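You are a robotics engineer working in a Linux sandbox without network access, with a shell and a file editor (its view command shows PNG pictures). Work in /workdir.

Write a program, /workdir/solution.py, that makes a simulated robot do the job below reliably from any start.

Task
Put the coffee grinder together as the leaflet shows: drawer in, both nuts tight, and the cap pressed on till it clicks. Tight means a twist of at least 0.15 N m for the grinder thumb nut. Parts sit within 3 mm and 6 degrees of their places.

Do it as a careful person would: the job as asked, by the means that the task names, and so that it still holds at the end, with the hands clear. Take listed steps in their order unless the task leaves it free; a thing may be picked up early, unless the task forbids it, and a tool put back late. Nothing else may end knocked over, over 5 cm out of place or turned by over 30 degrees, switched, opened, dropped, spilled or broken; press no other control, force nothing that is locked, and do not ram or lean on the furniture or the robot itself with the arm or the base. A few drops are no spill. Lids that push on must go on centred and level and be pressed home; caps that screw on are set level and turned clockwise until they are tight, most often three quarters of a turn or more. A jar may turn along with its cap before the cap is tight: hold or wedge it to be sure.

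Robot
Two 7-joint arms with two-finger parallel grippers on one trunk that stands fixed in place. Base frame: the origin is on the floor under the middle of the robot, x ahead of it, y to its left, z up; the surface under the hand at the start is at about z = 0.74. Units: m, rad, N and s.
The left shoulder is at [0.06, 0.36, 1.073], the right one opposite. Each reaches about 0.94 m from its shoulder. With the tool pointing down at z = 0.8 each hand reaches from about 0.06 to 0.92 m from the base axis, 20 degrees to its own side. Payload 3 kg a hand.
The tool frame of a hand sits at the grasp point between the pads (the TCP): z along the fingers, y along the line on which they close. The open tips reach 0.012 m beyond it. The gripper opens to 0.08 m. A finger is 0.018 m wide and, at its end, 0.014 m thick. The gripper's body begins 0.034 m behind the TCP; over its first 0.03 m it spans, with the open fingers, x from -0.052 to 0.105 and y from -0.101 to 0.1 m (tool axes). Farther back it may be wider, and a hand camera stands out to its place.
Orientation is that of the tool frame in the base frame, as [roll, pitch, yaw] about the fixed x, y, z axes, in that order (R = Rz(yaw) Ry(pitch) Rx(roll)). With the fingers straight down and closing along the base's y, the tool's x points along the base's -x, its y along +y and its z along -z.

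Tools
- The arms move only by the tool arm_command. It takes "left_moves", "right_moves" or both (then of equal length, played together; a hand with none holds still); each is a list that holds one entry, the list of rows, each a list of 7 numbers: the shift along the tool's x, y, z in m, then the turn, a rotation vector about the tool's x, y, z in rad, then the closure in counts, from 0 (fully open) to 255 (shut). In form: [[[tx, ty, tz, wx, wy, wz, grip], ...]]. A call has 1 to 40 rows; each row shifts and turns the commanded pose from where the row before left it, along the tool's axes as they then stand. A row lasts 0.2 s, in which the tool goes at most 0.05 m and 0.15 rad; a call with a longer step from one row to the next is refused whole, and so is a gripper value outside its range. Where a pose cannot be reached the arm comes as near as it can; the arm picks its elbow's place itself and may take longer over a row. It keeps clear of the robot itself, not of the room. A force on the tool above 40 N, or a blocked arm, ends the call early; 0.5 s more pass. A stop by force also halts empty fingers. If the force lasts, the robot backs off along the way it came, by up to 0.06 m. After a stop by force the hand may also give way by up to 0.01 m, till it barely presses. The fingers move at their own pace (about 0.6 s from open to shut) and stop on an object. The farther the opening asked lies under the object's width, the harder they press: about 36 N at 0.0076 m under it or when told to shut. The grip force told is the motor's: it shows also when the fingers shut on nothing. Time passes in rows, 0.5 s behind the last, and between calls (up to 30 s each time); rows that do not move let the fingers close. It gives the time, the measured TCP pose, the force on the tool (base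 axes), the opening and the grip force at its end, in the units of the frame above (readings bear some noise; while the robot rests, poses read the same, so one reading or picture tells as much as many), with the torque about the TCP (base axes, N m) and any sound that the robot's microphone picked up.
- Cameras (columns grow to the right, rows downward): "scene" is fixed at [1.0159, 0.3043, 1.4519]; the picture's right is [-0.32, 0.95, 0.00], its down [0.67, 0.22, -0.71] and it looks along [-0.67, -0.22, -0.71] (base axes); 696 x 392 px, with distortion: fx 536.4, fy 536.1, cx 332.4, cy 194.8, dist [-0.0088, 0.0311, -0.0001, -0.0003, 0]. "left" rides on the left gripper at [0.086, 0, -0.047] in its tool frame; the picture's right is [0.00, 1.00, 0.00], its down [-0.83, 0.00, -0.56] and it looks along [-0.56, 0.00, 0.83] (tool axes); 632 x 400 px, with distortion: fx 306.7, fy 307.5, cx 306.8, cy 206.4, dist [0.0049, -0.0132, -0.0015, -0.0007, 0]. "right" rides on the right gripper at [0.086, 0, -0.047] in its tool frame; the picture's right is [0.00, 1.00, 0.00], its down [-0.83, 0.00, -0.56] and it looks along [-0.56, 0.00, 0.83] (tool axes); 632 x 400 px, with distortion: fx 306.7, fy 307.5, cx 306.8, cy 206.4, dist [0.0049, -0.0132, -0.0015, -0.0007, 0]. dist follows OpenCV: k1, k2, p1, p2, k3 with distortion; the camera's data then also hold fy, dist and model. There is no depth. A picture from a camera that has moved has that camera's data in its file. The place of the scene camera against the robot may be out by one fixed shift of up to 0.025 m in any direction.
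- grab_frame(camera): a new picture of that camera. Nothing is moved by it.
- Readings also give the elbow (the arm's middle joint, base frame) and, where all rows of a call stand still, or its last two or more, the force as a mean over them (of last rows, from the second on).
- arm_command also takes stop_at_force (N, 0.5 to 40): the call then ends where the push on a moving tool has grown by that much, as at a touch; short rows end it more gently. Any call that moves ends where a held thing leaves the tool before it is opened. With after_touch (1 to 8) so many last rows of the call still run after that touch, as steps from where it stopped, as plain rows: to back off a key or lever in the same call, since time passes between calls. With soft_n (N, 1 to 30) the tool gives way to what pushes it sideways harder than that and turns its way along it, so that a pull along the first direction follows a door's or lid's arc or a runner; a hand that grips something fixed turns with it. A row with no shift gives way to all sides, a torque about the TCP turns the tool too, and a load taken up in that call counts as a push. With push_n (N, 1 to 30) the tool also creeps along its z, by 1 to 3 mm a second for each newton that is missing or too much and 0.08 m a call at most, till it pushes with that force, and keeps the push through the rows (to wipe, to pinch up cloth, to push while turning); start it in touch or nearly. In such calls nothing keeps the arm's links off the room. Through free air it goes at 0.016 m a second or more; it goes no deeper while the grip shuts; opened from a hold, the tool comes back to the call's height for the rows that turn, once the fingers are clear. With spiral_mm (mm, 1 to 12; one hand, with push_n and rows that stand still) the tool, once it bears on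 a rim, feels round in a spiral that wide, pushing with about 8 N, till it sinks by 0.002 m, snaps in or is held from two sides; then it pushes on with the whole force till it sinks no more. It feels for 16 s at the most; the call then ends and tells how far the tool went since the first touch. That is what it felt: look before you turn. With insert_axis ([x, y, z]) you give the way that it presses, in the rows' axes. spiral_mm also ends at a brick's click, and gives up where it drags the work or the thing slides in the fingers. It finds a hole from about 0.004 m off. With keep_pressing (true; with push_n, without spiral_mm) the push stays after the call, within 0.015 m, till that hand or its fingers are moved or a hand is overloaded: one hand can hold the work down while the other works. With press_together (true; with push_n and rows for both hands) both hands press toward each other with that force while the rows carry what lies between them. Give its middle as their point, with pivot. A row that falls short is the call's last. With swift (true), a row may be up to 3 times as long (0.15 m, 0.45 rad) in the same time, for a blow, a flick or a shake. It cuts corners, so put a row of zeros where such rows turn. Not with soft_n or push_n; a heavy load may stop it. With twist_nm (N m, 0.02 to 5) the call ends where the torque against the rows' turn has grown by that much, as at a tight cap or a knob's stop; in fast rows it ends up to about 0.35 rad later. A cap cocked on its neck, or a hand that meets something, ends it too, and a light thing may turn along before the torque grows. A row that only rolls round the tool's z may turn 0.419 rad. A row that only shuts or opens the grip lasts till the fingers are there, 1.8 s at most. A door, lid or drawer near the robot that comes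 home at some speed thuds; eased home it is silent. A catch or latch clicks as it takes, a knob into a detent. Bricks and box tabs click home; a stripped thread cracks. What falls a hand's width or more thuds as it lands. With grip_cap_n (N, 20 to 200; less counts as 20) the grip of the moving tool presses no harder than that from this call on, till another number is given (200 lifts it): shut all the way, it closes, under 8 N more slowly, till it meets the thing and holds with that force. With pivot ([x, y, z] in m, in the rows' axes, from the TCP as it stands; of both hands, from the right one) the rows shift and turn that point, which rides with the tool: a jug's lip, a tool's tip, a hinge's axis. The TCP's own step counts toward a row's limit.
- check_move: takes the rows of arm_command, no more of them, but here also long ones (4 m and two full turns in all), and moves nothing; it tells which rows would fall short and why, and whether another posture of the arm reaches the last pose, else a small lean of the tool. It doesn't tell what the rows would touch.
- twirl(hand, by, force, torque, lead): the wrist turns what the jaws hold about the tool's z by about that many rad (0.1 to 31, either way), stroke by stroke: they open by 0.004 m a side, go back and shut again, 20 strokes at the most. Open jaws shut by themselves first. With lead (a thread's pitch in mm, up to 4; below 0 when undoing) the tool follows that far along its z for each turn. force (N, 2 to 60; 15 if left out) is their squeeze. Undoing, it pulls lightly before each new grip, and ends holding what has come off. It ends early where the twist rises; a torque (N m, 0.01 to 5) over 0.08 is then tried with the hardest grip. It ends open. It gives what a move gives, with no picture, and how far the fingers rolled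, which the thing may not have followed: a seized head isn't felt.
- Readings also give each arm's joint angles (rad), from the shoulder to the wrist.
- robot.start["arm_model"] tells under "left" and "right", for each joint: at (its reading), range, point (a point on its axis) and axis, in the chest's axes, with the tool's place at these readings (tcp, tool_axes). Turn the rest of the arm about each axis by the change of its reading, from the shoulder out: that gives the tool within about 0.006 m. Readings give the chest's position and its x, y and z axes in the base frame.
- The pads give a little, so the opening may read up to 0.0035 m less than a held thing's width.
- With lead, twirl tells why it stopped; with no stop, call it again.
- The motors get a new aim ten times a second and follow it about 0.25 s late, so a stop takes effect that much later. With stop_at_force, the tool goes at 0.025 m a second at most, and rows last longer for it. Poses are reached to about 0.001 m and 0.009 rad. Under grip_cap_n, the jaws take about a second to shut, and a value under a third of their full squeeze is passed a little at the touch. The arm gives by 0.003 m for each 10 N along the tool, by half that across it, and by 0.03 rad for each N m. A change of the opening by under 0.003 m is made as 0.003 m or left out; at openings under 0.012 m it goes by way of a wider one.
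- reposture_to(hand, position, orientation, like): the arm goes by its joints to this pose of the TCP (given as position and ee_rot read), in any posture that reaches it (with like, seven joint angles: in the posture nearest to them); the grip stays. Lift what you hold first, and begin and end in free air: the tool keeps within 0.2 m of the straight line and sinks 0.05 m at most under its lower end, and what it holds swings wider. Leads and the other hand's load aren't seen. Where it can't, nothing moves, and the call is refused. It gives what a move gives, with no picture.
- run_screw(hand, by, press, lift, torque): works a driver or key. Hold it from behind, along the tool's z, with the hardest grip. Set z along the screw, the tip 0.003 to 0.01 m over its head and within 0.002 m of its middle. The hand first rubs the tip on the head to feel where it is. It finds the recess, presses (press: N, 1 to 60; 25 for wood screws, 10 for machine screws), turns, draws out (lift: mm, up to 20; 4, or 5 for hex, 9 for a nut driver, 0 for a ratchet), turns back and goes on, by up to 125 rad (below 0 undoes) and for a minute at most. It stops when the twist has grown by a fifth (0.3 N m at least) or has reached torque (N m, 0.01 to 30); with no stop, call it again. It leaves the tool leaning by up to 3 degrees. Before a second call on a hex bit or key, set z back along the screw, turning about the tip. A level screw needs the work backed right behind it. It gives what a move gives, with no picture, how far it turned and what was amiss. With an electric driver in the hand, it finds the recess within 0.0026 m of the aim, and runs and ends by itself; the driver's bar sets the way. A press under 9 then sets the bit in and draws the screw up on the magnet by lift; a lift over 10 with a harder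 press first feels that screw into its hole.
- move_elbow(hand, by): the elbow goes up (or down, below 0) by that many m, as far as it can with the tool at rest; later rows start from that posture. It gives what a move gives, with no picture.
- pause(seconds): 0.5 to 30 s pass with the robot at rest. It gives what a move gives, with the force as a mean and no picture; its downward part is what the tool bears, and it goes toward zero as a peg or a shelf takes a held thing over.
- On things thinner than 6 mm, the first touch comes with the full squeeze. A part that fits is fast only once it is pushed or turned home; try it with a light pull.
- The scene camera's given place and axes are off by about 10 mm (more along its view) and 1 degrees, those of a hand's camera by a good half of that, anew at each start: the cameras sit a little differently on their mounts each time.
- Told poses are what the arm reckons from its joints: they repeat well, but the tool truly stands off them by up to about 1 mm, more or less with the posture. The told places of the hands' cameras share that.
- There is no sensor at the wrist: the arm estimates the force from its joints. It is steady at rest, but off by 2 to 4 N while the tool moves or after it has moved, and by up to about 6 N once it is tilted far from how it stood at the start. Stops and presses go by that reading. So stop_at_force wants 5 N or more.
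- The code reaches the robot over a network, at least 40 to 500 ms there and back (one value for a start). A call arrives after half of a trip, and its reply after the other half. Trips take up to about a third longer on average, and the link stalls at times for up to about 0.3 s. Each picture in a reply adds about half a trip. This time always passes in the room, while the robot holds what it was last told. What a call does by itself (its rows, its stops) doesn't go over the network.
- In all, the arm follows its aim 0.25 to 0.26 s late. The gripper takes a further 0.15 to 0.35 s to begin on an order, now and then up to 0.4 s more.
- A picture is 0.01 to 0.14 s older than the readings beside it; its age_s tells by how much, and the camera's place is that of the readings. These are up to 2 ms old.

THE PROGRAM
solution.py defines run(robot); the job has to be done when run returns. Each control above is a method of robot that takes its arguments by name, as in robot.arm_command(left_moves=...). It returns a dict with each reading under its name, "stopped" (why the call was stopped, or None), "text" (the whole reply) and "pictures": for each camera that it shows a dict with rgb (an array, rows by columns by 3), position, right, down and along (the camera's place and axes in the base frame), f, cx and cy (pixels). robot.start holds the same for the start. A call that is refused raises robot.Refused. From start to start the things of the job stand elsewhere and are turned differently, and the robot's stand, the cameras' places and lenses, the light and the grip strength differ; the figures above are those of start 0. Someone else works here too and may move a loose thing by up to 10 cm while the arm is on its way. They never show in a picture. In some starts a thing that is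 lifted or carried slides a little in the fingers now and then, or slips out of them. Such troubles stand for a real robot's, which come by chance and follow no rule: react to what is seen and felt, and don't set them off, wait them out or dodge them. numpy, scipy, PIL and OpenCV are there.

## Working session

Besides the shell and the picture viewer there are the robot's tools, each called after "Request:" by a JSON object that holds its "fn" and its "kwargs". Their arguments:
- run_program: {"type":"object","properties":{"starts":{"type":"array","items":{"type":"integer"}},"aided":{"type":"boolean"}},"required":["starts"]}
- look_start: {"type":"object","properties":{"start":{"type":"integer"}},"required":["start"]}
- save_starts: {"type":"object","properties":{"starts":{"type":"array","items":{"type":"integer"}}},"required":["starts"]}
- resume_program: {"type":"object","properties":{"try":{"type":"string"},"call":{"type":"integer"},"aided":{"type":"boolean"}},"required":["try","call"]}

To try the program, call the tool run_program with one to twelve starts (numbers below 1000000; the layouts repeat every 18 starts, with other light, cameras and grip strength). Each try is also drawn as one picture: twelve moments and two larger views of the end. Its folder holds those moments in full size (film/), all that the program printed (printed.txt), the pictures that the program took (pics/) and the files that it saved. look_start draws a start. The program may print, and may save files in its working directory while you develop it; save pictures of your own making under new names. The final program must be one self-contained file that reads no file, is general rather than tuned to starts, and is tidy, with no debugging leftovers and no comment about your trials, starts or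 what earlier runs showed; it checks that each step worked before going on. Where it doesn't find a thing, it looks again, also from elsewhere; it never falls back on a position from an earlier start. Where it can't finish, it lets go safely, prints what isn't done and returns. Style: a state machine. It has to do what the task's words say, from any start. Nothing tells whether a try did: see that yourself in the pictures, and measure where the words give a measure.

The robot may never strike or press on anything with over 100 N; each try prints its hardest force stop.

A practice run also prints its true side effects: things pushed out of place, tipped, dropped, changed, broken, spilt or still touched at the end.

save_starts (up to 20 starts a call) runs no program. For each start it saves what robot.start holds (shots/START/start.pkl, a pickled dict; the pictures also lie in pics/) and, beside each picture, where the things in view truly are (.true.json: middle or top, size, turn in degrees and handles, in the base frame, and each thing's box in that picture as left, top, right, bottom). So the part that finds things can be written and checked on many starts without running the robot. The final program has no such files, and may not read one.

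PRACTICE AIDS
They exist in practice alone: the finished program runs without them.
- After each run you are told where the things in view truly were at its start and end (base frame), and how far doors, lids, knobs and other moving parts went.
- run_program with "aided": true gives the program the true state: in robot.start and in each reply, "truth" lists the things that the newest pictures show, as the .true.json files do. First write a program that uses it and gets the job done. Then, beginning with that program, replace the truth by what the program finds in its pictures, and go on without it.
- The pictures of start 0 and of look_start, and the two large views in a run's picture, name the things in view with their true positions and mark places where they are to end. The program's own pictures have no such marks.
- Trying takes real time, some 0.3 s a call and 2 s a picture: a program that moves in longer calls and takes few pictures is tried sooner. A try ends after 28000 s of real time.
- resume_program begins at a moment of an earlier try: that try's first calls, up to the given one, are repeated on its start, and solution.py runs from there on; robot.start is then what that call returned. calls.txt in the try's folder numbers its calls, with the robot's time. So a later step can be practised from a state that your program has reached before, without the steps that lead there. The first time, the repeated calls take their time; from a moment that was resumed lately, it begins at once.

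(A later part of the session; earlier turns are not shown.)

```bash
cd /workdir && ls && wc -l src/*.py && cat build.py sub.py && cat src/a_shapes.py
```

```text
ba.py
build.py
delta0.npy
dev.py
dv.py
explore_lib.py
fin.py
lay.py
lg
m_case.py
m_parts.py
meas.py
mont.py
pfit.py
pics
runs
shots
solution.py
src
src_bak1
src_bak2
src_bak3
start0
sub.py
t_a.py
t_b.py
t_ba.py
t_br.py
t_col.py
t_det.py
t_dr.py
t_f.py
t_flip.py
t_mk.py
t_n.py
t_nut.py
t_plan.py
t_prof.py
t_q.py
t_scene.py
t_x.py
tab.py
v
x_exp.py
x_log.py
x_track.py
x_tw.py
   347 src/a_shapes.py
   161 src/b_views.py
   274 src/c_sight.py
   175 src/d_arm.py
   211 src/e_scene.py
   367 src/f_plan.py
   607 src/g_job.py
  2142 total
import glob,sys,base64,re,os
src=''.join(open(f).read() for f in sorted(glob.glob('/workdir/src/[a-z]_*.py')))
args=sys.argv[1:]
if not args:
    src=re.sub(r'^ *note\(.*\)\n','',src,flags=re.M)
for f in args:
    if f.endswith('.pkl'): src+='\nimport base64\nRESUME=base64.b64decode(%r)\nRESUME_AT=%d\n'%(base64.b64encode(open(f,'rb').read()),int(os.path.basename(f)[:3]))
    else: src+='\n\n'+open(f).read()
compile(src,'solution.py','exec'); open('/workdir/solution.py','w').write(src); print(len(src.splitlines()),'lines')
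def sub(p,*pairs):
    p='/workdir/src/'+p if '/' not in p else p
    s=open(p).read()
    for a,b in zip(pairs[::2],pairs[1::2]):
        assert s.count(a)==1,(p,a,s.count(a)); s=s.replace(a,b)
    open(p,'w').write(s)
"""Puts the coffee grinder together, step by step as its leaflet shows.

The hand cameras calibrate themselves on a survey of the table. Each part is found by matching
a solid model of it to the pictures, carried with a grasp that is clear and in reach at both
ends, lined up by sight, set in by touch and then checked. A state machine runs the steps.
"""
import contextlib
import functools
import itertools
from dataclasses import dataclass, field, replace

import cv2
import numpy as np
from scipy.optimize import least_squares
from scipy.spatial import cKDTree
from scipy.spatial.transform import Rotation

MM = 0.001
UP = np.array([0.0, 0.0, 1.0])


class Trouble(Exception):
    """A step did not go as planned; the state machine decides how to go on."""


# ---------------------------------------------------------------------------------------------
# Poses and solids
# ---------------------------------------------------------------------------------------------

def pose_of(position=(0, 0, 0), turn=(0, 0, 0)):
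    """The 4 x 4 pose with this position and rotation vector."""
    pose = np.eye(4)
    pose[:3, :3] = Rotation.from_rotvec(turn).as_matrix()
    pose[:3, 3] = position
    return pose


def level(position, yaw=0.0):
    return pose_of(position, (0, 0, yaw))


def inverse(pose):
    return np.linalg.inv(pose)


def place(pose, points):
    return points @ pose[:3, :3].T + pose[:3, 3]


def shifted(pose, shift):
    return pose_of(shift) @ pose


def raised(pose, height):
    return shifted(pose, height * UP)


def turn_of(pose):
    return Rotation.from_matrix(pose[:3, :3]).as_rotvec()


def yaw_of(pose):
    return np.arctan2(pose[1, 0], pose[0, 0])


def wrap(angle):
    return (angle + np.pi) % (2 * np.pi) - np.pi


def norm(vectors):
    return np.linalg.norm(vectors, axis=-1)


def unit(vectors):
    return vectors / np.maximum(norm(vectors), 1e-12)[..., None]


def spread(low, high, step):
    """Evenly spaced values from low to high, both included."""
    return np.linspace(low, high, max(2, int(np.ceil(abs(high - low) / step)) + 1))


def grid(*axes):
    return np.stack(np.meshgrid(*axes, indexing='ij'), -1)


class Box:
    """A cuboid, given by its ranges along x, y and z in mm."""

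    def __init__(self, paint, x, y, z):
        self.paint = paint
        self.low, self.high = np.sort([x, y, z]).T * MM
        points, tangents = [], []
        for axis, i, j in itertools.product(range(3), (0, 1), (0, 1)):
            count = int(np.clip((self.high - self.low)[axis] / (5 * MM), 2, 20))
            share = np.zeros((count, 3))
            share[:, axis] = (np.arange(count) + 1) / (count + 1)
            share[:, (axis + 1) % 3], share[:, (axis + 2) % 3] = i, j
            points.append(self.low + share * (self.high - self.low))
            tangents.append(np.tile(np.eye(3)[axis], (count, 1)))
        self._edges = np.vstack(points), np.vstack(tangents)

    def moved(self, shift):
        return Box(self.paint, *((np.array([self.low, self.high]) + shift) / MM).T)

    def edges(self, eye):
        return self._edges

    def surface(self, step):
        points = grid(*[spread(a, b, step) for a, b in zip(self.low, self.high)]).reshape(-1, 3)
        return points[(np.isclose(points, self.low) | np.isclose(points, self.high)).any(1)]

    def hit(self, origins, directions, skip):
        """How far each ray runs to the first face beyond skip; inf where it meets none."""
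        directions = np.where(np.abs(directions) < 1e-9, 1e-9, directions)
        a, b = (self.low - origins) / directions, (self.high - origins) / directions
        enter, leave = np.minimum(a, b).max(1), np.maximum(a, b).min(1)
        met = (leave > enter + 1e-5) & (leave > skip)
        return np.where(met, np.where(enter > skip, enter, leave), np.inf)


class Lathe:
    """A turned solid, given by its outline as (radius, height) in mm, from the bottom outward."""

    def __init__(self, paint, outline, at=(0, 0, 0), turn=(0, 0, 0)):
        self.paint = paint
        self.pose = pose_of(np.array(at) * MM, turn)
        self.back = inverse(self.pose)
        self.corners = np.array(outline, float) * MM
        self.sides = np.roll(self.corners, -1, 0) - self.corners

    def moved(self, shift):
        at = (self.pose[:3, 3] + shift) / MM
        return Lathe(self.paint, self.corners / MM, at, turn_of(self.pose))

    def edges(self, eye):
        """Points and tangents of the sharp rims and of the outline seen from the eye."""
        x, y, height = place(self.back, eye)
        off, bearing = max(np.hypot(x, y), 1e-9), np.arctan2(y, x)
        points, tangents = [], []
        for (r, z), side, before in zip(self.corners, self.sides, np.roll(self.sides, 1, 0)):
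            if r > 0:
                count = int(np.clip(r / (0.5 * MM), 14, 48))
                angle = np.linspace(0, 2 * np.pi, count, endpoint=False)
                if unit(side) @ unit(before) > 0.8:
                    out = off * np.cos(angle - bearing) - r
                    facing = [s[1] * out - s[0] * (height - z) for s in (side, before)]
                    angle = angle[facing[0] * facing[1] < 0]
                points.append(np.c_[r * np.cos(angle), r * np.sin(angle), z + 0 * angle])
                tangents.append(np.c_[-np.sin(angle), np.cos(angle), 0 * angle])
            if abs(side[1]) > 1.5 * MM and max(r, r + side[0]) > 0:
                slope = side[0] / side[1]
                cosine = (r + slope * (height - z)) / off
                count = int(np.clip(abs(side[1]) / (2.5 * MM), 1, 16))
                radii, heights = ([r, z] + np.outer(np.arange(count) + 0.5, side) / count).T
                for sign in (-1, 1) if abs(cosine) < 1 else ():
                    angle = bearing + sign * np.arccos(cosine)
                    c, s = np.cos(angle), np.sin(angle)
                    points.append(np.c_[radii * c, radii * s, heights])
                    tangents.append(np.tile(unit(np.array([slope * c, slope * s, 1])), (count, 1)))
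        return place(self.pose, np.vstack(points)), np.vstack(tangents) @ self.pose[:3, :3].T

    def surface(self, step):
        rings = []
        for corner, side in zip(self.corners, self.sides):
            for r, z in corner + np.outer(spread(0, 1, step / norm(side))[:-1], side):
                angle = spread(0, 2 * np.pi, min(0.8, step / max(r, 1e-4)))[:-1]
                rings.append(np.c_[r * np.cos(angle), r * np.sin(angle), z + 0 * angle])
        return place(self.pose, np.vstack(rings))

    def hit(self, origins, directions, skip):
        o, d = place(self.back, origins), directions @ self.pose[:3, :3]
        first = np.full(len(o), np.inf)
        with np.errstate(divide='ignore', invalid='ignore'):
            for (r, z), (dr, dz) in zip(self.corners, self.sides):
                if dz == 0:
                    t = (z - o[:, 2]) / d[:, 2]
                    found = [(t, (norm(o[:, :2] + t[:, None] * d[:, :2]) - r) / dr)]
                else:
                    radius, growth = r + dr / dz * (o[:, 2] - z), dr / dz * d[:, 2]
                    a = (d[:, :2] ** 2).sum(1) - growth ** 2
                    b = (o[:, :2] * d[:, :2]).sum(1) - radius * growth
                    root = np.sqrt(b * b - a * ((o[:, :2] ** 2).sum(1) - radius ** 2) - 1e-16)
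                    found = [(t, (o[:, 2] + t * d[:, 2] - z) / dz)
                             for t in ((root - b) / a, (-root - b) / a)]
                for t, share in found:
                    first = np.where((t > skip) & (t < first) & (abs(share - 0.5) <= 0.5), t, first)
        return first


def tube(paint, outer, inner, height):
    return Lathe(paint, [(inner, 0), (outer, 0), (outer, height), (inner, height)])


def hole(radius, height, x=0):
    """The dark mouth of a bore in a level face."""
    return Lathe('dark', [(0, height), (radius, height), (0, height + 0.05)], at=(x, 0, 0))


def both(half):
    return -half, half


class Shape:
    """Solids in the frame of a thing, whose origin is under its bore, at its foot."""

    def __init__(self, solids, period):
        self.solids = solids
        self.period = period    # it looks the same after this turn about z; 0 if it is round
        self.cloud = np.vstack([s.surface(3 * MM) for s in solids])
        self.middle = (self.cloud.min(0) + self.cloud.max(0)) / 2
        self.radius = norm(self.cloud - self.middle).max()

    def edges(self, eye):
        points, tangents = zip(*[s.edges(eye) for s in self.solids])
        return np.vstack(points), np.vstack(tangents)

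    def hit(self, origins, directions, skip=0.4 * MM):
        """For each ray, the distance to the first solid that it meets, and which one that is."""
        hits = np.array([s.hit(origins, directions, skip) for s in self.solids])
        return hits.min(0), hits.argmin(0)


STUD_X, STUD_TOP, PLATE_TOP, SPINDLE_TOP = 50, 131, 72, 164

SHAPES = {
    'case': Shape([
        Box('green', both(62), (-60, 62), (60, PLATE_TOP)), hole(20.5, PLATE_TOP),
        Box('wood', both(64), (-60, 64), (0, 10)), Box('wood', both(56), both(56), (46, 60)),
        Box('wood', (-56, -29), both(56), (10, 46)), Box('wood', (29, 56), both(56), (10, 46)),
        Box('wood', both(29), (30, 55), (10, 46)),
        *[Lathe(None, [(0, 79), (5.5, 79), (5.5, 112), (3, 112), (3, 130), (2, STUD_TOP),
                       (0, STUD_TOP)], at=(x, 0, 0)) for x in both(STUD_X)]], 2 * np.pi),
    'drawer': Shape([
        Box('wood', (-27.5, -23.7), (0, 81.5), (0.5, 33)),
        Box('wood', (23.7, 27.5), (0, 81.5), (0.5, 33)),
        Box('wood', both(23.7), (77.7, 81.5), (0.5, 33)),
        Box('wood', both(23.7), (0, 77.7), (0.5, 4)),
        Box('wood', both(33), (-7.6, 0), (0, 35.6)),
        Lathe('grey', [(0, 8), (3.8, 8), (3.8, 17), (8, 17), (8, 24.5), (0, 27)],
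              at=(0, 0, 18), turn=(np.pi / 2, 0, 0))], 2 * np.pi),
    'ring': Shape([tube('grey', 19.5, 13.5, 24), hole(13.5, 24)], 0),
    'spindle': Shape([Lathe(None, [(0, 0), (12.6, 0), (12.9, 6), (11.8, 11), (5.1, 27.9), (4, 27.9),
                                   (4, 101.3), (2.5, 104), (0, 104)])], 0),
    'block': Shape([Box('wood', both(28), both(28), (0, 20)), hole(13.8, 20)], np.pi / 2),
    'hopper': Shape([Lathe('brass', [(21, 0), (23.6, 0), (23.6, 12), (32.9, 23.5), (37, 36),
                                     (34.8, 36), (30.9, 24), (21, 12)])], 0),
    'bridge': Shape([Box('green', both(62), both(10), (0, 8)), hole(4.6, 8),
                     *[hole(3.6, 8, x) for x in both(STUD_X)]], np.pi),
    'rest': Shape([Box('wood', (x - 4, x + 4), both(20), (0, 12)) for x in both(35)], np.pi),
    'nut': Shape([Lathe('grey', [(3.25, 0), (8, 0), (8, 4), (11.2, 4), (11.2, 14), (3.25, 14)]),
                  hole(3.25, 14)], 0),
    'spacer': Shape([tube('dark', 9, 4.45, 20)], 0),
    'crank': Shape([
        tube('grey', 9.5, 4.25, 16), hole(4.25, 16), Box('grey', (8, 72), both(5.3), (0, 4.5)),
        Lathe('red', [(0, 4.5), (7.8, 4.5), (7.8, 10), (12.8, 21), (13.6, 28), (12.4, 32),
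                      (10.3, 35), (5, 37.5), (0, 38)], at=(70, 0, 0))], 2 * np.pi),
    'cap': Shape([Lathe('red', [(0, 0), (9, 0), (9, 10.6), (7.8, 13.2), (5, 15.2), (0, 16)])], 0),
}


def kind_of(name):
    return name.split()[0]


@dataclass(frozen=True)
class Step:
    """One step of the leaflet, in the case's frame (mm, degrees)."""
    name: str
    seat: tuple
    mouths: tuple = ()      # heights at which the part meets a guide, and the guides
    slump: tuple = (0, 0)   # how far its own weight shifts and tips the part toward +x

    @property
    def pose(self):
        return pose_of(np.array(self.seat) * MM)

    @property
    def resting(self):
        return self.pose @ pose_of((self.slump[0] * MM, 0, 0), (0, np.radians(self.slump[1]), 0))


STEPS = (
    Step('drawer', (0, -56, 10)),
    Step('ring', (0, 0, 60), ((PLATE_TOP, 'case'),)),
    Step('spindle', (0, 0, 60), ((84, 'ring'),)),
    Step('hopper', (0, 0, PLATE_TOP), ((84, 'ring'),)),
    Step('bridge', (0, 0, 112), ((SPINDLE_TOP, 'spindle'), (STUD_TOP, 'case'))),
    Step('nut 1', (-STUD_X, 0, 120), ((STUD_TOP, 'case'),)),
    Step('nut 2', (STUD_X, 0, 120), ((STUD_TOP, 'case'),)),
    Step('spacer', (0, 0, 120), ((SPINDLE_TOP, 'spindle'),)),
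    Step('crank', (0, 0, 140), ((SPINDLE_TOP, 'spindle'),), (1.2, 4)),
    Step('cap', (0, 0, 157), ((SPINDLE_TOP + 1.2, 'crank'),), (1.8, 0)),
)


@functools.cache
def assembly(count):
    """The case as one shape with the parts of the first so many steps."""
    solids = [solid.moved(step.pose[:3, 3])
              for step in STEPS[:count] for solid in SHAPES[kind_of(step.name)].solids]
    return Shape(SHAPES['case'].solids + solids, 2 * np.pi)


@dataclass(eq=False)
class Body:
    """A shape at a pose in the base frame."""
    shape: Shape
    pose: np.ndarray

    @property
    def position(self):
        return self.pose[:3, 3]

    @property
    def middle(self):
        return place(self.pose, self.shape.middle)

    @property
    def cloud(self):
        return place(self.pose, self.shape.cloud)

    def hides(self, points, eye):
        """Which of the points this body keeps the eye from seeing."""
        toward = unit(eye - points)
        near = norm(np.cross(self.middle - points, toward)) < self.shape.radius + MM
        hidden = np.zeros(len(points), bool)
        if near.any():
            reach, _ = self.shape.hit(place(inverse(self.pose), points[near]),
                                      toward[near] @ self.pose[:3, :3])
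            hidden[near] = reach < norm(eye - points[near])
        return hidden


def finger_boxes(gap, grown=0.0):
    """The two fingers at this opening, in the tool frame, grown by so many mm."""
    inner = gap / MM / 2
    return [Box(None, both(half + grown), (side * (inner - grown), side * (inner + thick + grown)),
                (back, front + grown))
            for side in (-1, 1)
            for half, thick, back, front in ((9, 14, -5, 12), (10, 20, -13, -5), (11, 27, -34, -13))]


HAND_BOXES = [
    Box(None, both(21), both(101), (-64, -34)), Box(None, both(32), both(104), (-105, -64)),
    Box(None, (-52, -20), both(16), (-82, -46)), Box(None, (75, 110), both(14), (-82, -47)),
    Box(None, (20, 100), both(16), (-110, -70)), Box(None, both(48), both(48), (-250, -105))]
```

```bash
cd /workdir && cat src/d_arm.py
```

```text
# ---------------------------------------------------------------------------------------------
# The arms
# ---------------------------------------------------------------------------------------------

FULL_GAP = 0.08
FINGERS_DOWN = pose_of(turn=(0, np.pi, 0))


def tool_pose(position, heading=0.0, tilt=0.0):
    """Fingers down, turned about the vertical, then tilted so that the camera's side rises."""
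    return level(position, heading) @ FINGERS_DOWN @ pose_of(turn=(0, tilt, 0))


def heading_of(tool):
    return np.arctan2(-tool[..., 0, 1], tool[..., 1, 1])


def straight(start, goal, step=0.045, turn_step=0.13):
    """Poses along the straight way from start (left out) to goal."""
    turn = turn_of(inverse(start) @ goal)
    shift = goal[:3, 3] - start[:3, 3]
    count = int(np.ceil(max(norm(shift) / step, norm(turn) / turn_step, 1e-6)))
    return [shifted(start, share * shift) @ pose_of(turn=share * turn)
            for share in np.arange(1, count + 1) / count]


class Arm:
    """One arm: its kinematics, the pose last asked of it, its fingers and its camera."""

    def __init__(self, robot, name):
        self.robot, self.name = robot, name
        self.side = 1 if name == 'left' else -1
        self.reading = robot.start
        model = robot.start['arm_model'][name]
        chest = pose_of(robot.start['chest position'])
        chest[:3, :3] = np.transpose(robot.start['chest axes'])
        self.home, self.limits = np.array(model['at']), np.array(model['range'])
        self.pivots = place(chest, np.array(model['point']))
        self.axes = unit(np.array(model['axis']) @ chest[:3, :3].T)
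        self.twists = np.zeros((7, 4, 4))
        self.twists[:, :3, :3] = np.cross(np.eye(3), self.axes[:, None])
        self.twists[:, :3, 3] = np.cross(self.pivots, self.axes)
        self.home_tool = chest @ pose_of(
            model['tcp'], Rotation.from_matrix(np.transpose(model['tool_axes'])).as_rotvec())
        self.shoulder = self.pivots[0]
        self.eye = Eye()
        self.aim = self.tool
        self.closure = 0
        self.heard = ''

    def read(self, quantity):
        return np.array(self.reading[f'{self.name}_{quantity}'], float)

    @property
    def tool(self):
        turn = Rotation.from_euler('xyz', self.read('ee_rot')).as_rotvec()
        return pose_of(self.read('position'), turn)

    @property
    def gap(self):
        return float(self.read('finger_gap'))

    def forward(self, joints):
        """Tool poses, joint pivots and joint axes for rows of joint angles."""
        angles = (joints - self.home).T[..., None, None]
        twists = self.twists[:, None]
        links = np.eye(4) + np.sin(angles) * twists + (1 - np.cos(angles)) * (twists @ twists)
        chain = np.stack(list(itertools.accumulate(links, np.matmul)), 1)
        pivots = (chain[..., :3, :3] @ self.pivots[..., None])[..., 0] + chain[..., :3, 3]
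        axes = (chain[..., :3, :3] @ self.axes[..., None])[..., 0]
        return chain[:, -1] @ self.home_tool, pivots, axes

    def polar(self, tools):
        """Bearing and distance of the wrist from the shoulder, and the wrist's roll."""
        wrist = tools[..., :2, 3] - 0.2 * tools[..., :2, 2] - self.shoulder[:2]
        bearing = np.arctan2(wrist[..., 1], wrist[..., 0])
        middle = self.limits[6].mean()
        return bearing, norm(wrist), middle + wrap(self.side * (heading_of(tools) - bearing) - middle)

    def solve(self, tools):
        """Elbow-up joint angles for tool poses, their room to the joints' limits, and the pivots."""
        bearing, _, roll = self.polar(tools)
        joints = np.tile([0, 0, 0, 2.0, 0, 1.1, 0], (len(tools), 1))
        joints[:, 0], joints[:, 6] = -self.side * bearing, roll
        for _ in range(22):
            reached, pivots, axes = self.forward(joints)
            turn = Rotation.from_matrix(tools[:, :3, :3] @ reached[:, :3, :3].transpose(0, 2, 1))
            error = np.c_[tools[:, :3, 3] - reached[:, :3, 3], 0.3 * turn.as_rotvec()]
            if norm(error).max() < 0.5 * MM:
                break
            slopes = np.dstack([np.cross(axes, reached[:, None, :3, 3] - pivots), 0.3 * axes])
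            step = error * np.minimum(1, 0.06 / np.maximum(norm(error), 1e-9))[:, None]
            square = slopes.transpose(0, 2, 1) @ slopes + 2e-4 * np.eye(6)
            joints += (slopes @ np.linalg.solve(square, step[..., None]))[..., 0]
        room = np.minimum(joints - self.limits[:, 0], self.limits[:, 1] - joints).min(1)
        room = np.minimum(room, joints[:, 3] - 0.6)
        return joints, np.where(norm(error) < MM, room, -1), pivots

    def swing(self, start, goal):
        """Poses from start to goal on an arc about the shoulder, rolling the way the wrist can."""
        ends = np.array([start, goal])
        bearing, distance, roll = self.polar(ends)
        headings = bearing + self.side * roll
        leans = [level((0, 0, 0), -heading) @ end for heading, end in zip(headings, ends)]
        lean = turn_of(inverse(leans[0]) @ leans[1])
        length = norm(goal[:3, 3] - start[:3, 3]) + 0.2 * norm(lean) + 0.05 * abs(np.diff(bearing)[0])
        turning = np.hypot(np.diff(headings)[0], norm(lean))
        poses = []
        for share in spread(0, 1, 1 / max(length / 0.04, turning / 0.13, 1))[1:]:
            mix = np.array([1 - share, share])
            pose = level((0, 0, 0), mix @ headings) @ leans[0] @ pose_of(turn=share * lean)
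            out = mix @ distance * np.array([np.cos(mix @ bearing), np.sin(mix @ bearing)])
            pose[:3, 3] = [*(self.shoulder[:2] + out + 0.2 * pose[:2, 2]), mix @ ends[:, 2, 3]]
            poses.append(pose)
        return poses

    def call(self, control, **options):
        """Works one of the robot's controls. Returns why it was stopped, or None."""
        try:
            self.reading = getattr(self.robot, control)(**options)
        except self.robot.Refused as refusal:
            raise Trouble(f'{control} was refused: {refusal}') from None
        self.heard += str(self.reading.get('heard') or '')
        return self.reading['stopped']

    def play(self, steps, **options):
        """Moves the tool by these steps, each in its own axes. Returns why it stopped, or None."""
        for first in range(0, len(steps), 40):
            batch = steps[first:first + 40]
            rows = [[*map(float, s[:3, 3]), *map(float, turn_of(s)), self.closure] for s in batch]
            stopped = self.call('arm_command', **{self.name + '_moves': [rows]}, **options)
            if stopped:
                self.aim = self.tool
                return stopped
            self.aim = functools.reduce(np.matmul, batch, self.aim)
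        return None

    def follow(self, poses, **options):
        """Takes the tool through these poses. Returns why it was stopped, or None."""
        stages = [self.aim]
        for pose in poses:
            stages += straight(stages[-1], pose, 0.049, 0.148)
        return self.play([inverse(a) @ b for a, b in zip(stages, stages[1:])], **options)

    def roll(self, angle, advance=0.0):
        """Sets the fingers as asked, then rolls the tool about its z while it advances along it."""
        count = int(abs(angle) / 0.4) + 1
        step = pose_of((0, 0, advance / count), (0, 0, angle / count))
        return self.play([np.eye(4)] + [step] * count)

    def raise_elbow(self):
        """Brings the elbow back on top if it has wandered aside, as the plans take it to be there."""
        _, (pivots,), _ = self.forward(self.read('joint angles')[None])
        aside = (pivots[3] - self.shoulder) @ unit(np.cross(UP, pivots[4] - self.shoulder))
        if abs(aside) > 0.035:
            with contextlib.suppress(Trouble):
                self.call('move_elbow', hand=self.name, by=0.15)
            note('elbow', round(aside, 3), self.read('joint angles'), (self.tool[:3, 3] - self.aim[:3, 3]) * 1e3, self.reading['t'])

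    def ask_gap(self, gap):
        """Sets the opening that the next move takes the fingers to."""
        self.closure = int(np.clip(round(255 * (1 - gap / FULL_GAP)), 0, 255))

    def set_gap(self, gap, **options):
        self.ask_gap(gap)
        self.follow([self.aim], **options)

    def look(self):
        """Takes a picture; later moves are reckoned from the pose that it tells."""
        picture = self.robot.grab_frame(camera=self.name)['pictures'][self.name]
        view = View(self.eye, picture, self.tool, self.gap)
        self.aim = view.tool
        return view
```

```bash
cd /workdir && cat src/f_plan.py
```

```text
# ---------------------------------------------------------------------------------------------
# Choosing grasps and places
# ---------------------------------------------------------------------------------------------

@dataclass(frozen=True)
class Grip:
    """How a kind of part is held (mm, degrees)."""
    width: float
    spots: tuple            # where the pads' middle may lie, in the part's frame
    lowest: float           # the fingertips stay above this height of the part
    headings: tuple = (0,)  # 0: the fingers close along the part's y; 90: along its x
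    tilts: tuple = (0, 15, 30, 42)
    drops: tuple = (0,)     # heights above its seat at which it may be let go
    leans: tuple = (0,)     # sideways leans of the hand, which then holds the part by two edges

    def opening(self, room):
        return float(np.clip((self.width + room) * MM, 0.02, FULL_GAP))

    def grasps(self, middle):
        """Tool poses in the part's frame, each with a cost for how far it is from upright."""
        angles = map(np.radians, (self.leans, self.tilts, self.headings))
        for lean, tilt, heading, (x, y, z) in itertools.product(*angles, self.spots):
            tips = (12 - PAD_MIDDLE) * np.cos(tilt) + 9 * abs(np.sin(tilt))
            pads = tool_pose(np.array([x, y, max(z, self.lowest + tips)]) * MM, heading, tilt)
            leaning = pose_of(middle, (lean, 0, 0)) @ pose_of(-middle)
            grasp = leaning @ pads @ pose_of((0, 0, -PAD_MIDDLE * MM))
            yield grasp, max(tilt, -5 * tilt) + 5 * abs(lean)


GRIPS = {
    'case': Grip(39.5, ((0, -40, 68), (0, 41, 68)), 62, (0, 180), (0, 12)),
    'drawer': Grip(55, ((0, 12, 27), (0, 20, 27)), 19, (90, 270)),
    'ring': Grip(39.6, ((0, 0, 19),), 13.5, drops=(0, 4)),
    'spindle': Grip(7.8, ((0, 0, 80),), 60),
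    'hopper': Grip(74, ((0, 0, 35.5),), 20, tilts=(30, 36, 42, 48), drops=(0, 4, 8)),
    'bridge': Grip(20, ((0, 0, 6), (19, 0, 6), (-19, 0, 6)), 0, tilts=(0, 18), drops=(0, 8, 11),
                   leans=(0, 7, -7, 13, -13, 19, -19)),
    'nut': Grip(23, ((0, 0, 10),), 3),
    'spacer': Grip(18, ((0, 0, 12),), 3),
    'crank': Grip(18.6, ((0, 0, 11.5),), 5.5, tuple(range(0, 360, 30)), (0, 20, 36)),
    'cap': Grip(18, ((0, 0, 8),), 1.5),
}
# For moves on the table there are further grips, to get a part away from beside something tall.
TABLE_GRIPS = {kind: [replace(grip, tilts=grip.tilts + (-12, -20), drops=(0,))]
               for kind, grip in GRIPS.items()}
TABLE_GRIPS['drawer'].append(Grip(7.6, ((0, -3.8, 34),), 28, (0, 180), (0,)))
MOVE_COST = 5               # of a move that is no step of the leaflet
CAMERA = np.array([0.086, 0, -0.047])
PAD_MIDDLE = 6      # mm beyond the TCP
HOVER = 0.05        # m above a grasp or a seat, from where the camera takes aim
DRAWER_LIFT = 1.5 * MM      # the drawer goes in this far above the floor of its opening
DRAWER_OUT = 90 * MM        # and sets out from this far before its seat
LANE = grid(spread(-0.033, 0.033, 0.006), spread(-0.119, -0.015, 0.006), [0]).reshape(-1, 3)
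PUSH_ROOM = 10 * MM         # the fingers that push it home come down this far before its knob


def drawer_stop(grasp):
    """How far before its seat the drawer has to be let go, for the fingers to clear the case."""
    return grasp[1, 3] + 20 * MM


def likenesses(shape):
    """The turns about its own z that leave a shape as it is."""
    return np.array([level((0, 0, 0), yaw)
                     for yaw in np.arange(0, 2 * np.pi - 0.01, shape.period or np.radians(7.5))])


def cloud_of(boxes, step):
    return np.vstack([box.surface(step) for box in boxes])


@functools.cache
def finger_cloud(gap):
    return cloud_of(finger_boxes(gap), 4 * MM)


def carried(tools, points):
    """Points of the tool frame, for each of several tool poses."""
    columns = np.c_[points, np.ones(len(points))].T.astype(np.float32)
    return (tools[:, :3].astype(np.float32) @ columns).transpose(0, 2, 1)


HAND_CLOUD = np.vstack([cloud_of(HAND_BOXES[:4], 5 * MM), cloud_of(HAND_BOXES[4:], 12 * MM)])
LINK_CLOUD = 0.07 * unit(grid([-1, 0, 1], [-1, 0, 1], [-1, -0.3]).reshape(-1, 3))
MARGIN_COSTS = ((12 * MM, 0.4), (6 * MM, 0.8), (3 * MM, 1.8), (1.5 * MM, np.inf))


def link_points(pivots):
    """Points round the forearm and the wrist."""
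    shares = np.linspace(0.2, 1, 7)[None, :, None]
    centres = pivots[:, 3:4] * (1 - shares) + pivots[:, 4:5] * shares
    return (centres[:, :, None] + LINK_CLOUD).reshape(len(pivots), -1, 3)


def hand_costs(tools, gaps, for_fingers, for_hand):
    """The cost of each tool pose by how narrowly the hand clears things; inf where it doesn't."""
    fingers = np.vstack([finger_cloud(gap) for gap in gaps])

    def clear(tools, margin, thinning=1):
        tips, hand = carried(tools, fingers[::thinning]), carried(tools, HAND_CLOUD[::thinning])
        return ((tips[..., 2] > for_fingers.under(tips, margin) + 0.3 * MM).all(1)
                & (hand[..., 2] > for_hand.under(hand, margin) + margin).all(1))

    costs = np.where(clear(tools, 1.5 * MM, 13), 0, np.inf)
    tight = np.flatnonzero(costs == 0)
    for margin, cost in MARGIN_COSTS:
        tight = tight[~clear(tools[tight], margin)]
        costs[tight] += cost
    sight = carried(tools, np.linspace(CAMERA, (0, 0, 0), 16)[:-3])
    sight[..., 2] += HOVER * np.linspace(1, 0, 16)[:-3]
    return costs + 3 * (sight[..., 2] < for_fingers.under(sight, 3 * MM)).any(1)


def arm_costs(arm, tools, relief):
    """The cost of each tool pose by how easily the arm reaches it and the way up from it."""
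    above = tools.copy()
    above[:, 2, 3] = np.maximum(tools[:, 2, 3] + HOVER, TABLE + 0.22)
    joints, room, pivots = arm.solve(np.concatenate([tools, above]))
    links = link_points(pivots)
    room[(links[..., 2] < relief.under(links, 12 * MM) + 0.01).any(1)] = -1
    room = room.reshape(2, -1).min(0)
    costs = 3 * np.maximum(0.55 - room, 0) + 0.04 * abs(joints[:len(tools), 6] + 0.8)
    return np.where(room > 0.12, costs, np.inf)


def stance_costs(tools, gaps, arms, relief, for_hand=None):
    """The costs of an array of tool poses, for each arm. The first of the arms is preferred."""
    flat = tools.reshape(-1, 4, 4)
    costs = np.tile(hand_costs(flat, gaps, relief, for_hand or relief), (len(arms), 1))
    clear = np.isfinite(costs[0])
    for rank, arm in enumerate(arms if clear.any() else ()):
        costs[rank, clear] += arm_costs(arm, flat[clear], relief) + 0.4 * rank
    return costs.reshape(len(arms), *tools.shape[:-2])


@dataclass
class Plan:
    """How one part is taken from where it is to where it goes."""
    name: str
    arm: Arm
    grip: Grip
    grasp: np.ndarray       # the tool in the part's frame
    pick_turn: np.ndarray   # which likeness of the part is meant where it stands,
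    put_turn: np.ndarray    # and which where it goes
    drop: float
    cost: float


class Handling:
    """The ways to handle one thing with one grip, among the other things."""

    def __init__(self, name, things, ground, arms, grip):
        self.name, self.arms, self.grip = name, arms, grip
        self.body = things[name]
        self.others = ground.plus([body for other, body in things.items() if other != name])
        self.turns = likenesses(self.body.shape)
        self.grasps, self.slants = map(np.array, zip(*grip.grasps(self.body.shape.middle)))

    def costs(self, poses, room, for_hand=None):
        """The costs of holding it at these poses: by arm, pose, grasp and likeness."""
        tools = np.reshape(poses, (-1, 1, 1, 4, 4)) @ self.turns @ self.grasps[:, None]
        gaps = self.grip.opening(room), self.grip.width * MM
        return stance_costs(tools, gaps, self.arms, self.others, for_hand) + self.slants[:, None] / 2

    def picks(self, poses=None):
        return self.costs(self.body.pose if poses is None else poses, 14)

    def puts(self, goal):
        """The costs of letting it go at the goal: by arm, drop, grasp and likeness."""
        drops = np.array(self.grip.drops)
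        poses = [raised(goal, drop * MM) for drop in drops]
        there = self.others.plus([Body(self.body.shape, goal)])
        return self.costs(poses, 8, there) + 0.08 * drops[:, None, None]

    def slides(self, seat):
        """The costs of sliding it, a drawer, toward its seat and pushing it home."""
        ways = [[seat @ pose_of((0, -out, DRAWER_LIFT)) @ grasp
                 for out in (DRAWER_OUT, drawer_stop(grasp))] for grasp in self.grasps]
        gaps = self.grip.opening(8), self.grip.width * MM
        costs = stance_costs(np.array(ways), gaps, self.arms, self.others).mean(2) + self.slants / 2
        blocked = (self.others.under(place(seat, LANE), 6 * MM).max() > TABLE + 6 * MM
                   or np.isinf(plan_push(seat, 0.045, self.others, self.arms)[0]))
        return costs[:, None, :, None] + (np.inf if blocked else 0)

    def plan(self, puts):
        """The best plan to take it from where it is to one of these puts, or None."""
        picks = self.picks()
        costs = picks.min(3) + puts.min(3)
        arm, drop, grasp = np.unravel_index(costs.argmin(), costs.shape)
        if np.isinf(costs.min()):
            return None
        turns = self.turns[[picks[arm, 0, grasp].argmin(), puts[arm, drop, grasp].argmin()]]
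        return Plan(self.name, self.arms[arm], self.grip, self.grasps[grasp], *turns,
                    self.grip.drops[drop] * MM, costs.min())


def plan_push(seat, out, relief, arms):
    """How shut fingers push the drawer in from so far out: the cost, the arm and the tool's pose
    in the drawer's frame."""
    pushes = np.array([tool_pose((0, -0.036, 0.022), *np.radians(angles))
                       for angles in ((90, 0), (270, 0), (270, 15), (270, 30), (90, -15))])
    stages = np.array([seat @ pose_of((0, y, 0)) @ pushes for y in (-out - PUSH_ROOM, 0)])
    costs = stance_costs(stages, (0,), arms, relief).mean(1)
    which, push = np.unravel_index(costs.argmin(), costs.shape)
    return costs.min(), arms[which], pushes[push]


def seating(step, things, ground, arms):
    """The handling of a step's part, and the costs of its puts at its seat."""
    kind, case = kind_of(step.name), things['case']
    seat = level(case.position, yaw_of(case.pose)) @ step.pose
    grip = GRIPS[kind]
    if kind in ('nut', 'cap'):      # these are turned or pressed along the tool's axis
        grip = replace(grip, tilts=(0,))
    handling = Handling(step.name, things, ground, arms, grip)
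    return handling, handling.slides(seat) if kind == 'drawer' else handling.puts(seat)


def plan_step(step, things, ground, arms):
    """The best plan to take a part straight to its seat, or None."""
    handling, puts = seating(step, things, ground, arms)
    return handling.plan(puts) if np.isfinite(puts.min()) else None


def table_handlings(name, things, ground, arms):
    return [Handling(name, things, ground, arms, grip) for grip in TABLE_GRIPS[kind_of(name)]]


def plan_table_move(name, things, ground, goal, arms):
    """A plan to stand a thing elsewhere on the table, with the first grip that serves, or None."""
    plans = (way.plan(way.puts(goal)) for way in table_handlings(name, things, ground, arms))
    return next(filter(None, plans), None)


def room_on_table(scene, bodies):
    """On the relief's grid, the distance to the table's edge, its clutter or one of the bodies."""
    free = scene.ground.plus(bodies).heights < TABLE + MM
    free &= cv2.erode(scene.table, disc(6 * MM)) > 0
    return cv2.distanceTransform(free.astype(np.uint8), cv2.DIST_L2, 5) * Relief.CELL


def free_places(shape, room, arms):
    """Poses at which a shape has room on the table, spot by spot, the most promising first."""
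    spots = Relief.points()[::8, ::8][room[::8, ::8] > 0.02]
    centred = np.array([level((0, 0, 0), yaw) @ pose_of(-shape.middle * [1, 1, 0])
                        for yaw in np.arange(0, shape.period - 0.01, np.pi / 6)] or [np.eye(4)])
    outlines = carried(centred, shape.cloud[::1 + len(shape.cloud) // 150])
    gaps = room[Relief.cells(spots[:, None, None] + outlines)].min(2)
    far = np.sort([norm(spots[:, :2] - arm.shoulder[:2]) for arm in arms], 0)
    costs = 30 * np.maximum(0.06 - gaps.max(1), 0) + far[1] + 10 * np.maximum(far[0] - 0.68, 0)
    costs[(gaps.max(1) < 0.012) | (far[0] > 0.8)] = np.inf
    while np.isfinite(costs.min(initial=np.inf)):
        best = costs.argmin()
        yield np.array([shifted(pose, spots[best]) for pose in centred[gaps[best] >= 0.012]])
        costs[norm(spots - spots[best]) < 0.04] = np.inf


def plan_aside(step, now, later, scene, arms):
    """Where to stand a part, from among things as they are now, so that it can go to its seat
    among things as they will be later. Returns the cost of both moves and that goal, or None."""
    then, puts = seating(step, later, scene.ground, arms)
    firsts = [(way, way.picks().min(3)) for way in table_handlings(step.name, now, scene.ground, arms)]
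    firsts = [(way, picks) for way, picks in firsts if np.isfinite(picks.min())]
    if not firsts or np.isinf(puts.min()):
        return None
    others = [body for things in (now, later) for name, body in things.items() if name != step.name]
    if not scene.fitted:
        lane = later['case'].pose @ STEPS[0].pose @ pose_of((0, -DRAWER_OUT, 0))
        others.append(Body(SHAPES['drawer'], lane))
    found = []
    for poses in itertools.islice(free_places(then.body.shape, room_on_table(scene, others), arms), 40):
        costs = (then.picks(poses).min(3) + puts.min((1, 3))[:, None]).min((0, 2))
        poses, costs = poses[np.isfinite(costs)], costs[np.isfinite(costs)]
        if len(poses):
            costs += np.min([(picks + way.picks(poses).min(3)).min((0, 2)) for way, picks in firsts], 0)
            found += [(MOVE_COST + costs.min(), poses[costs.argmin()])] * int(np.isfinite(costs.min()))
        if len(found) == 4:
            break
    return min(found, key=lambda item: item[0], default=None)


def case_gaps(points, lane):
    """How far points, given in the case's frame, lie from the case or from the drawer's lane."""
    x, y = abs(points[..., 0]), points[..., 1]
    gaps = np.maximum(x - 0.064, abs(y) - 0.064)
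    return np.minimum(gaps, np.maximum(x - 0.033, abs(y + 0.118) - 0.057)) if lane else gaps


def case_places(scene, arms):
    """Poses for the case, the most promising first, each with the parts that are in its way."""
    case, others = scene.case, {name: b for name, b in scene.things.items() if name != 'case'}
    room = room_on_table(scene, [])
    spots = Relief.points()[::8, ::8][room[::8, ::8] > 0.07]
    spots = np.vstack([case.position * [1, 1, 0] + TABLE * UP, spots])
    far = np.sort([norm(spots[:, :2] - arm.shoulder[:2]) for arm in arms], 0)
    reachable = (far[0] > 0.33) & (far[0] < 0.72)
    spots, far = spots[reachable], far[1, reachable]
    outline = SHAPES['case'].solids[2].surface(8 * MM)
    places = []
    for turn in np.radians(np.arange(-180, 180, 15)):
        turned = level((0, 0, 0), yaw_of(case.pose) + turn)
        costs = 2 * norm(spots - case.position) + 8 * np.maximum(far - 0.70, 0) + 0.1 * abs(turn)
        costs[room[Relief.cells(spots[:, None] + place(turned, outline))].min(1) < 7 * MM] = np.inf
        costs[scene.ground.under(spots[:, None] + place(turned @ STEPS[0].pose, LANE), 6 * MM).max(1) > TABLE + 6 * MM] = np.inf
        crowds = {}
        for name, body in others.items():
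            points = (body.cloud[::1 + len(body.cloud) // 60] - spots[:, None]) @ turned[:3, :3]
            gaps = case_gaps(points, lane=name != 'drawer').min(1)
            crowds[name] = gaps < 9 * MM
            costs += 10 * np.clip(0.045 - case_gaps(points, lane=False).min(1), 0, 0.036)
            costs[crowds[name]] += np.inf if name in ('block', 'spindle', 'rest', 'bridge') else 1.2
        places += [(costs[i], shifted(turned, spots[i]), [name for name in crowds if crowds[name][i]])
                   for i in np.flatnonzero(np.isfinite(costs))]
    chosen = []
    for _, pose, crowd in sorted(places, key=lambda item: item[0]):
        if all(norm(pose[:3, 3] - other[:3, 3]) > 0.05 or abs(wrap(yaw_of(pose) - yaw_of(other))) > 0.6
               for other in chosen):
            chosen.append(pose)
            yield pose, crowd


def rehearse(scene, case_pose, crowd, arms, limit):
    """The cost of the whole job with the case at this pose (inf from the limit on), and the moves
    on the table that come first, each a name and a goal."""
    now, total, moves = dict(scene.things), 0, []
    later = {name: body for name, body in now.items() if name not in crowd}
    if case_pose is not scene.case.pose:
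        later['case'] = Body(SHAPES['case'], case_pose)
        plan = plan_table_move('case', now, scene.ground, case_pose, arms)
        total, moves = MOVE_COST + plan.cost if plan else np.inf, [('case', case_pose)]
    for step in (step for step in STEPS if step.name in now):
        if total + MOVE_COST * len(set(crowd) - set(later)) >= limit:
            return np.inf, []
        body = now[step.name]
        later[step.name] = body
        plan = None if step.name in crowd else plan_step(step, later, scene.ground, arms)
        first = None if plan or not moves else plan_aside(step, now, later, scene, arms)
        if plan:
            total += plan.cost
        elif first:
            total += first[0]
            moves.insert(-1, (step.name, first[1]))
            now[step.name] = Body(body.shape, first[1])
        elif step.name in crowd:
            total = np.inf
        else:
            hopeless = np.inf if step.name == 'drawer' else 50
            total += (plan_aside(step, later, later, scene, arms) or [hopeless])[0]
        note('foresee', step.name, plan, total)
        later[step.name] = Body(body.shape, case_pose @ step.pose)
    return total, moves


def plan_workplace(scene, arms):
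    """The moves that make room for the job: parts out of the way, then the case to a good place."""
    best, moves = np.inf, []
    places = itertools.chain([(scene.case.pose, [])], case_places(scene, arms))
    for count, (pose, crowd) in enumerate(itertools.islice(places, 60)):
        cost, agenda = rehearse(scene, pose, crowd, arms, best)
        note('place', pose, crowd, cost, [name for name, _ in agenda])
        if cost < best:
            best, moves = cost, agenda
        if best < 22 + 0.6 * count:
            break
    return moves
```

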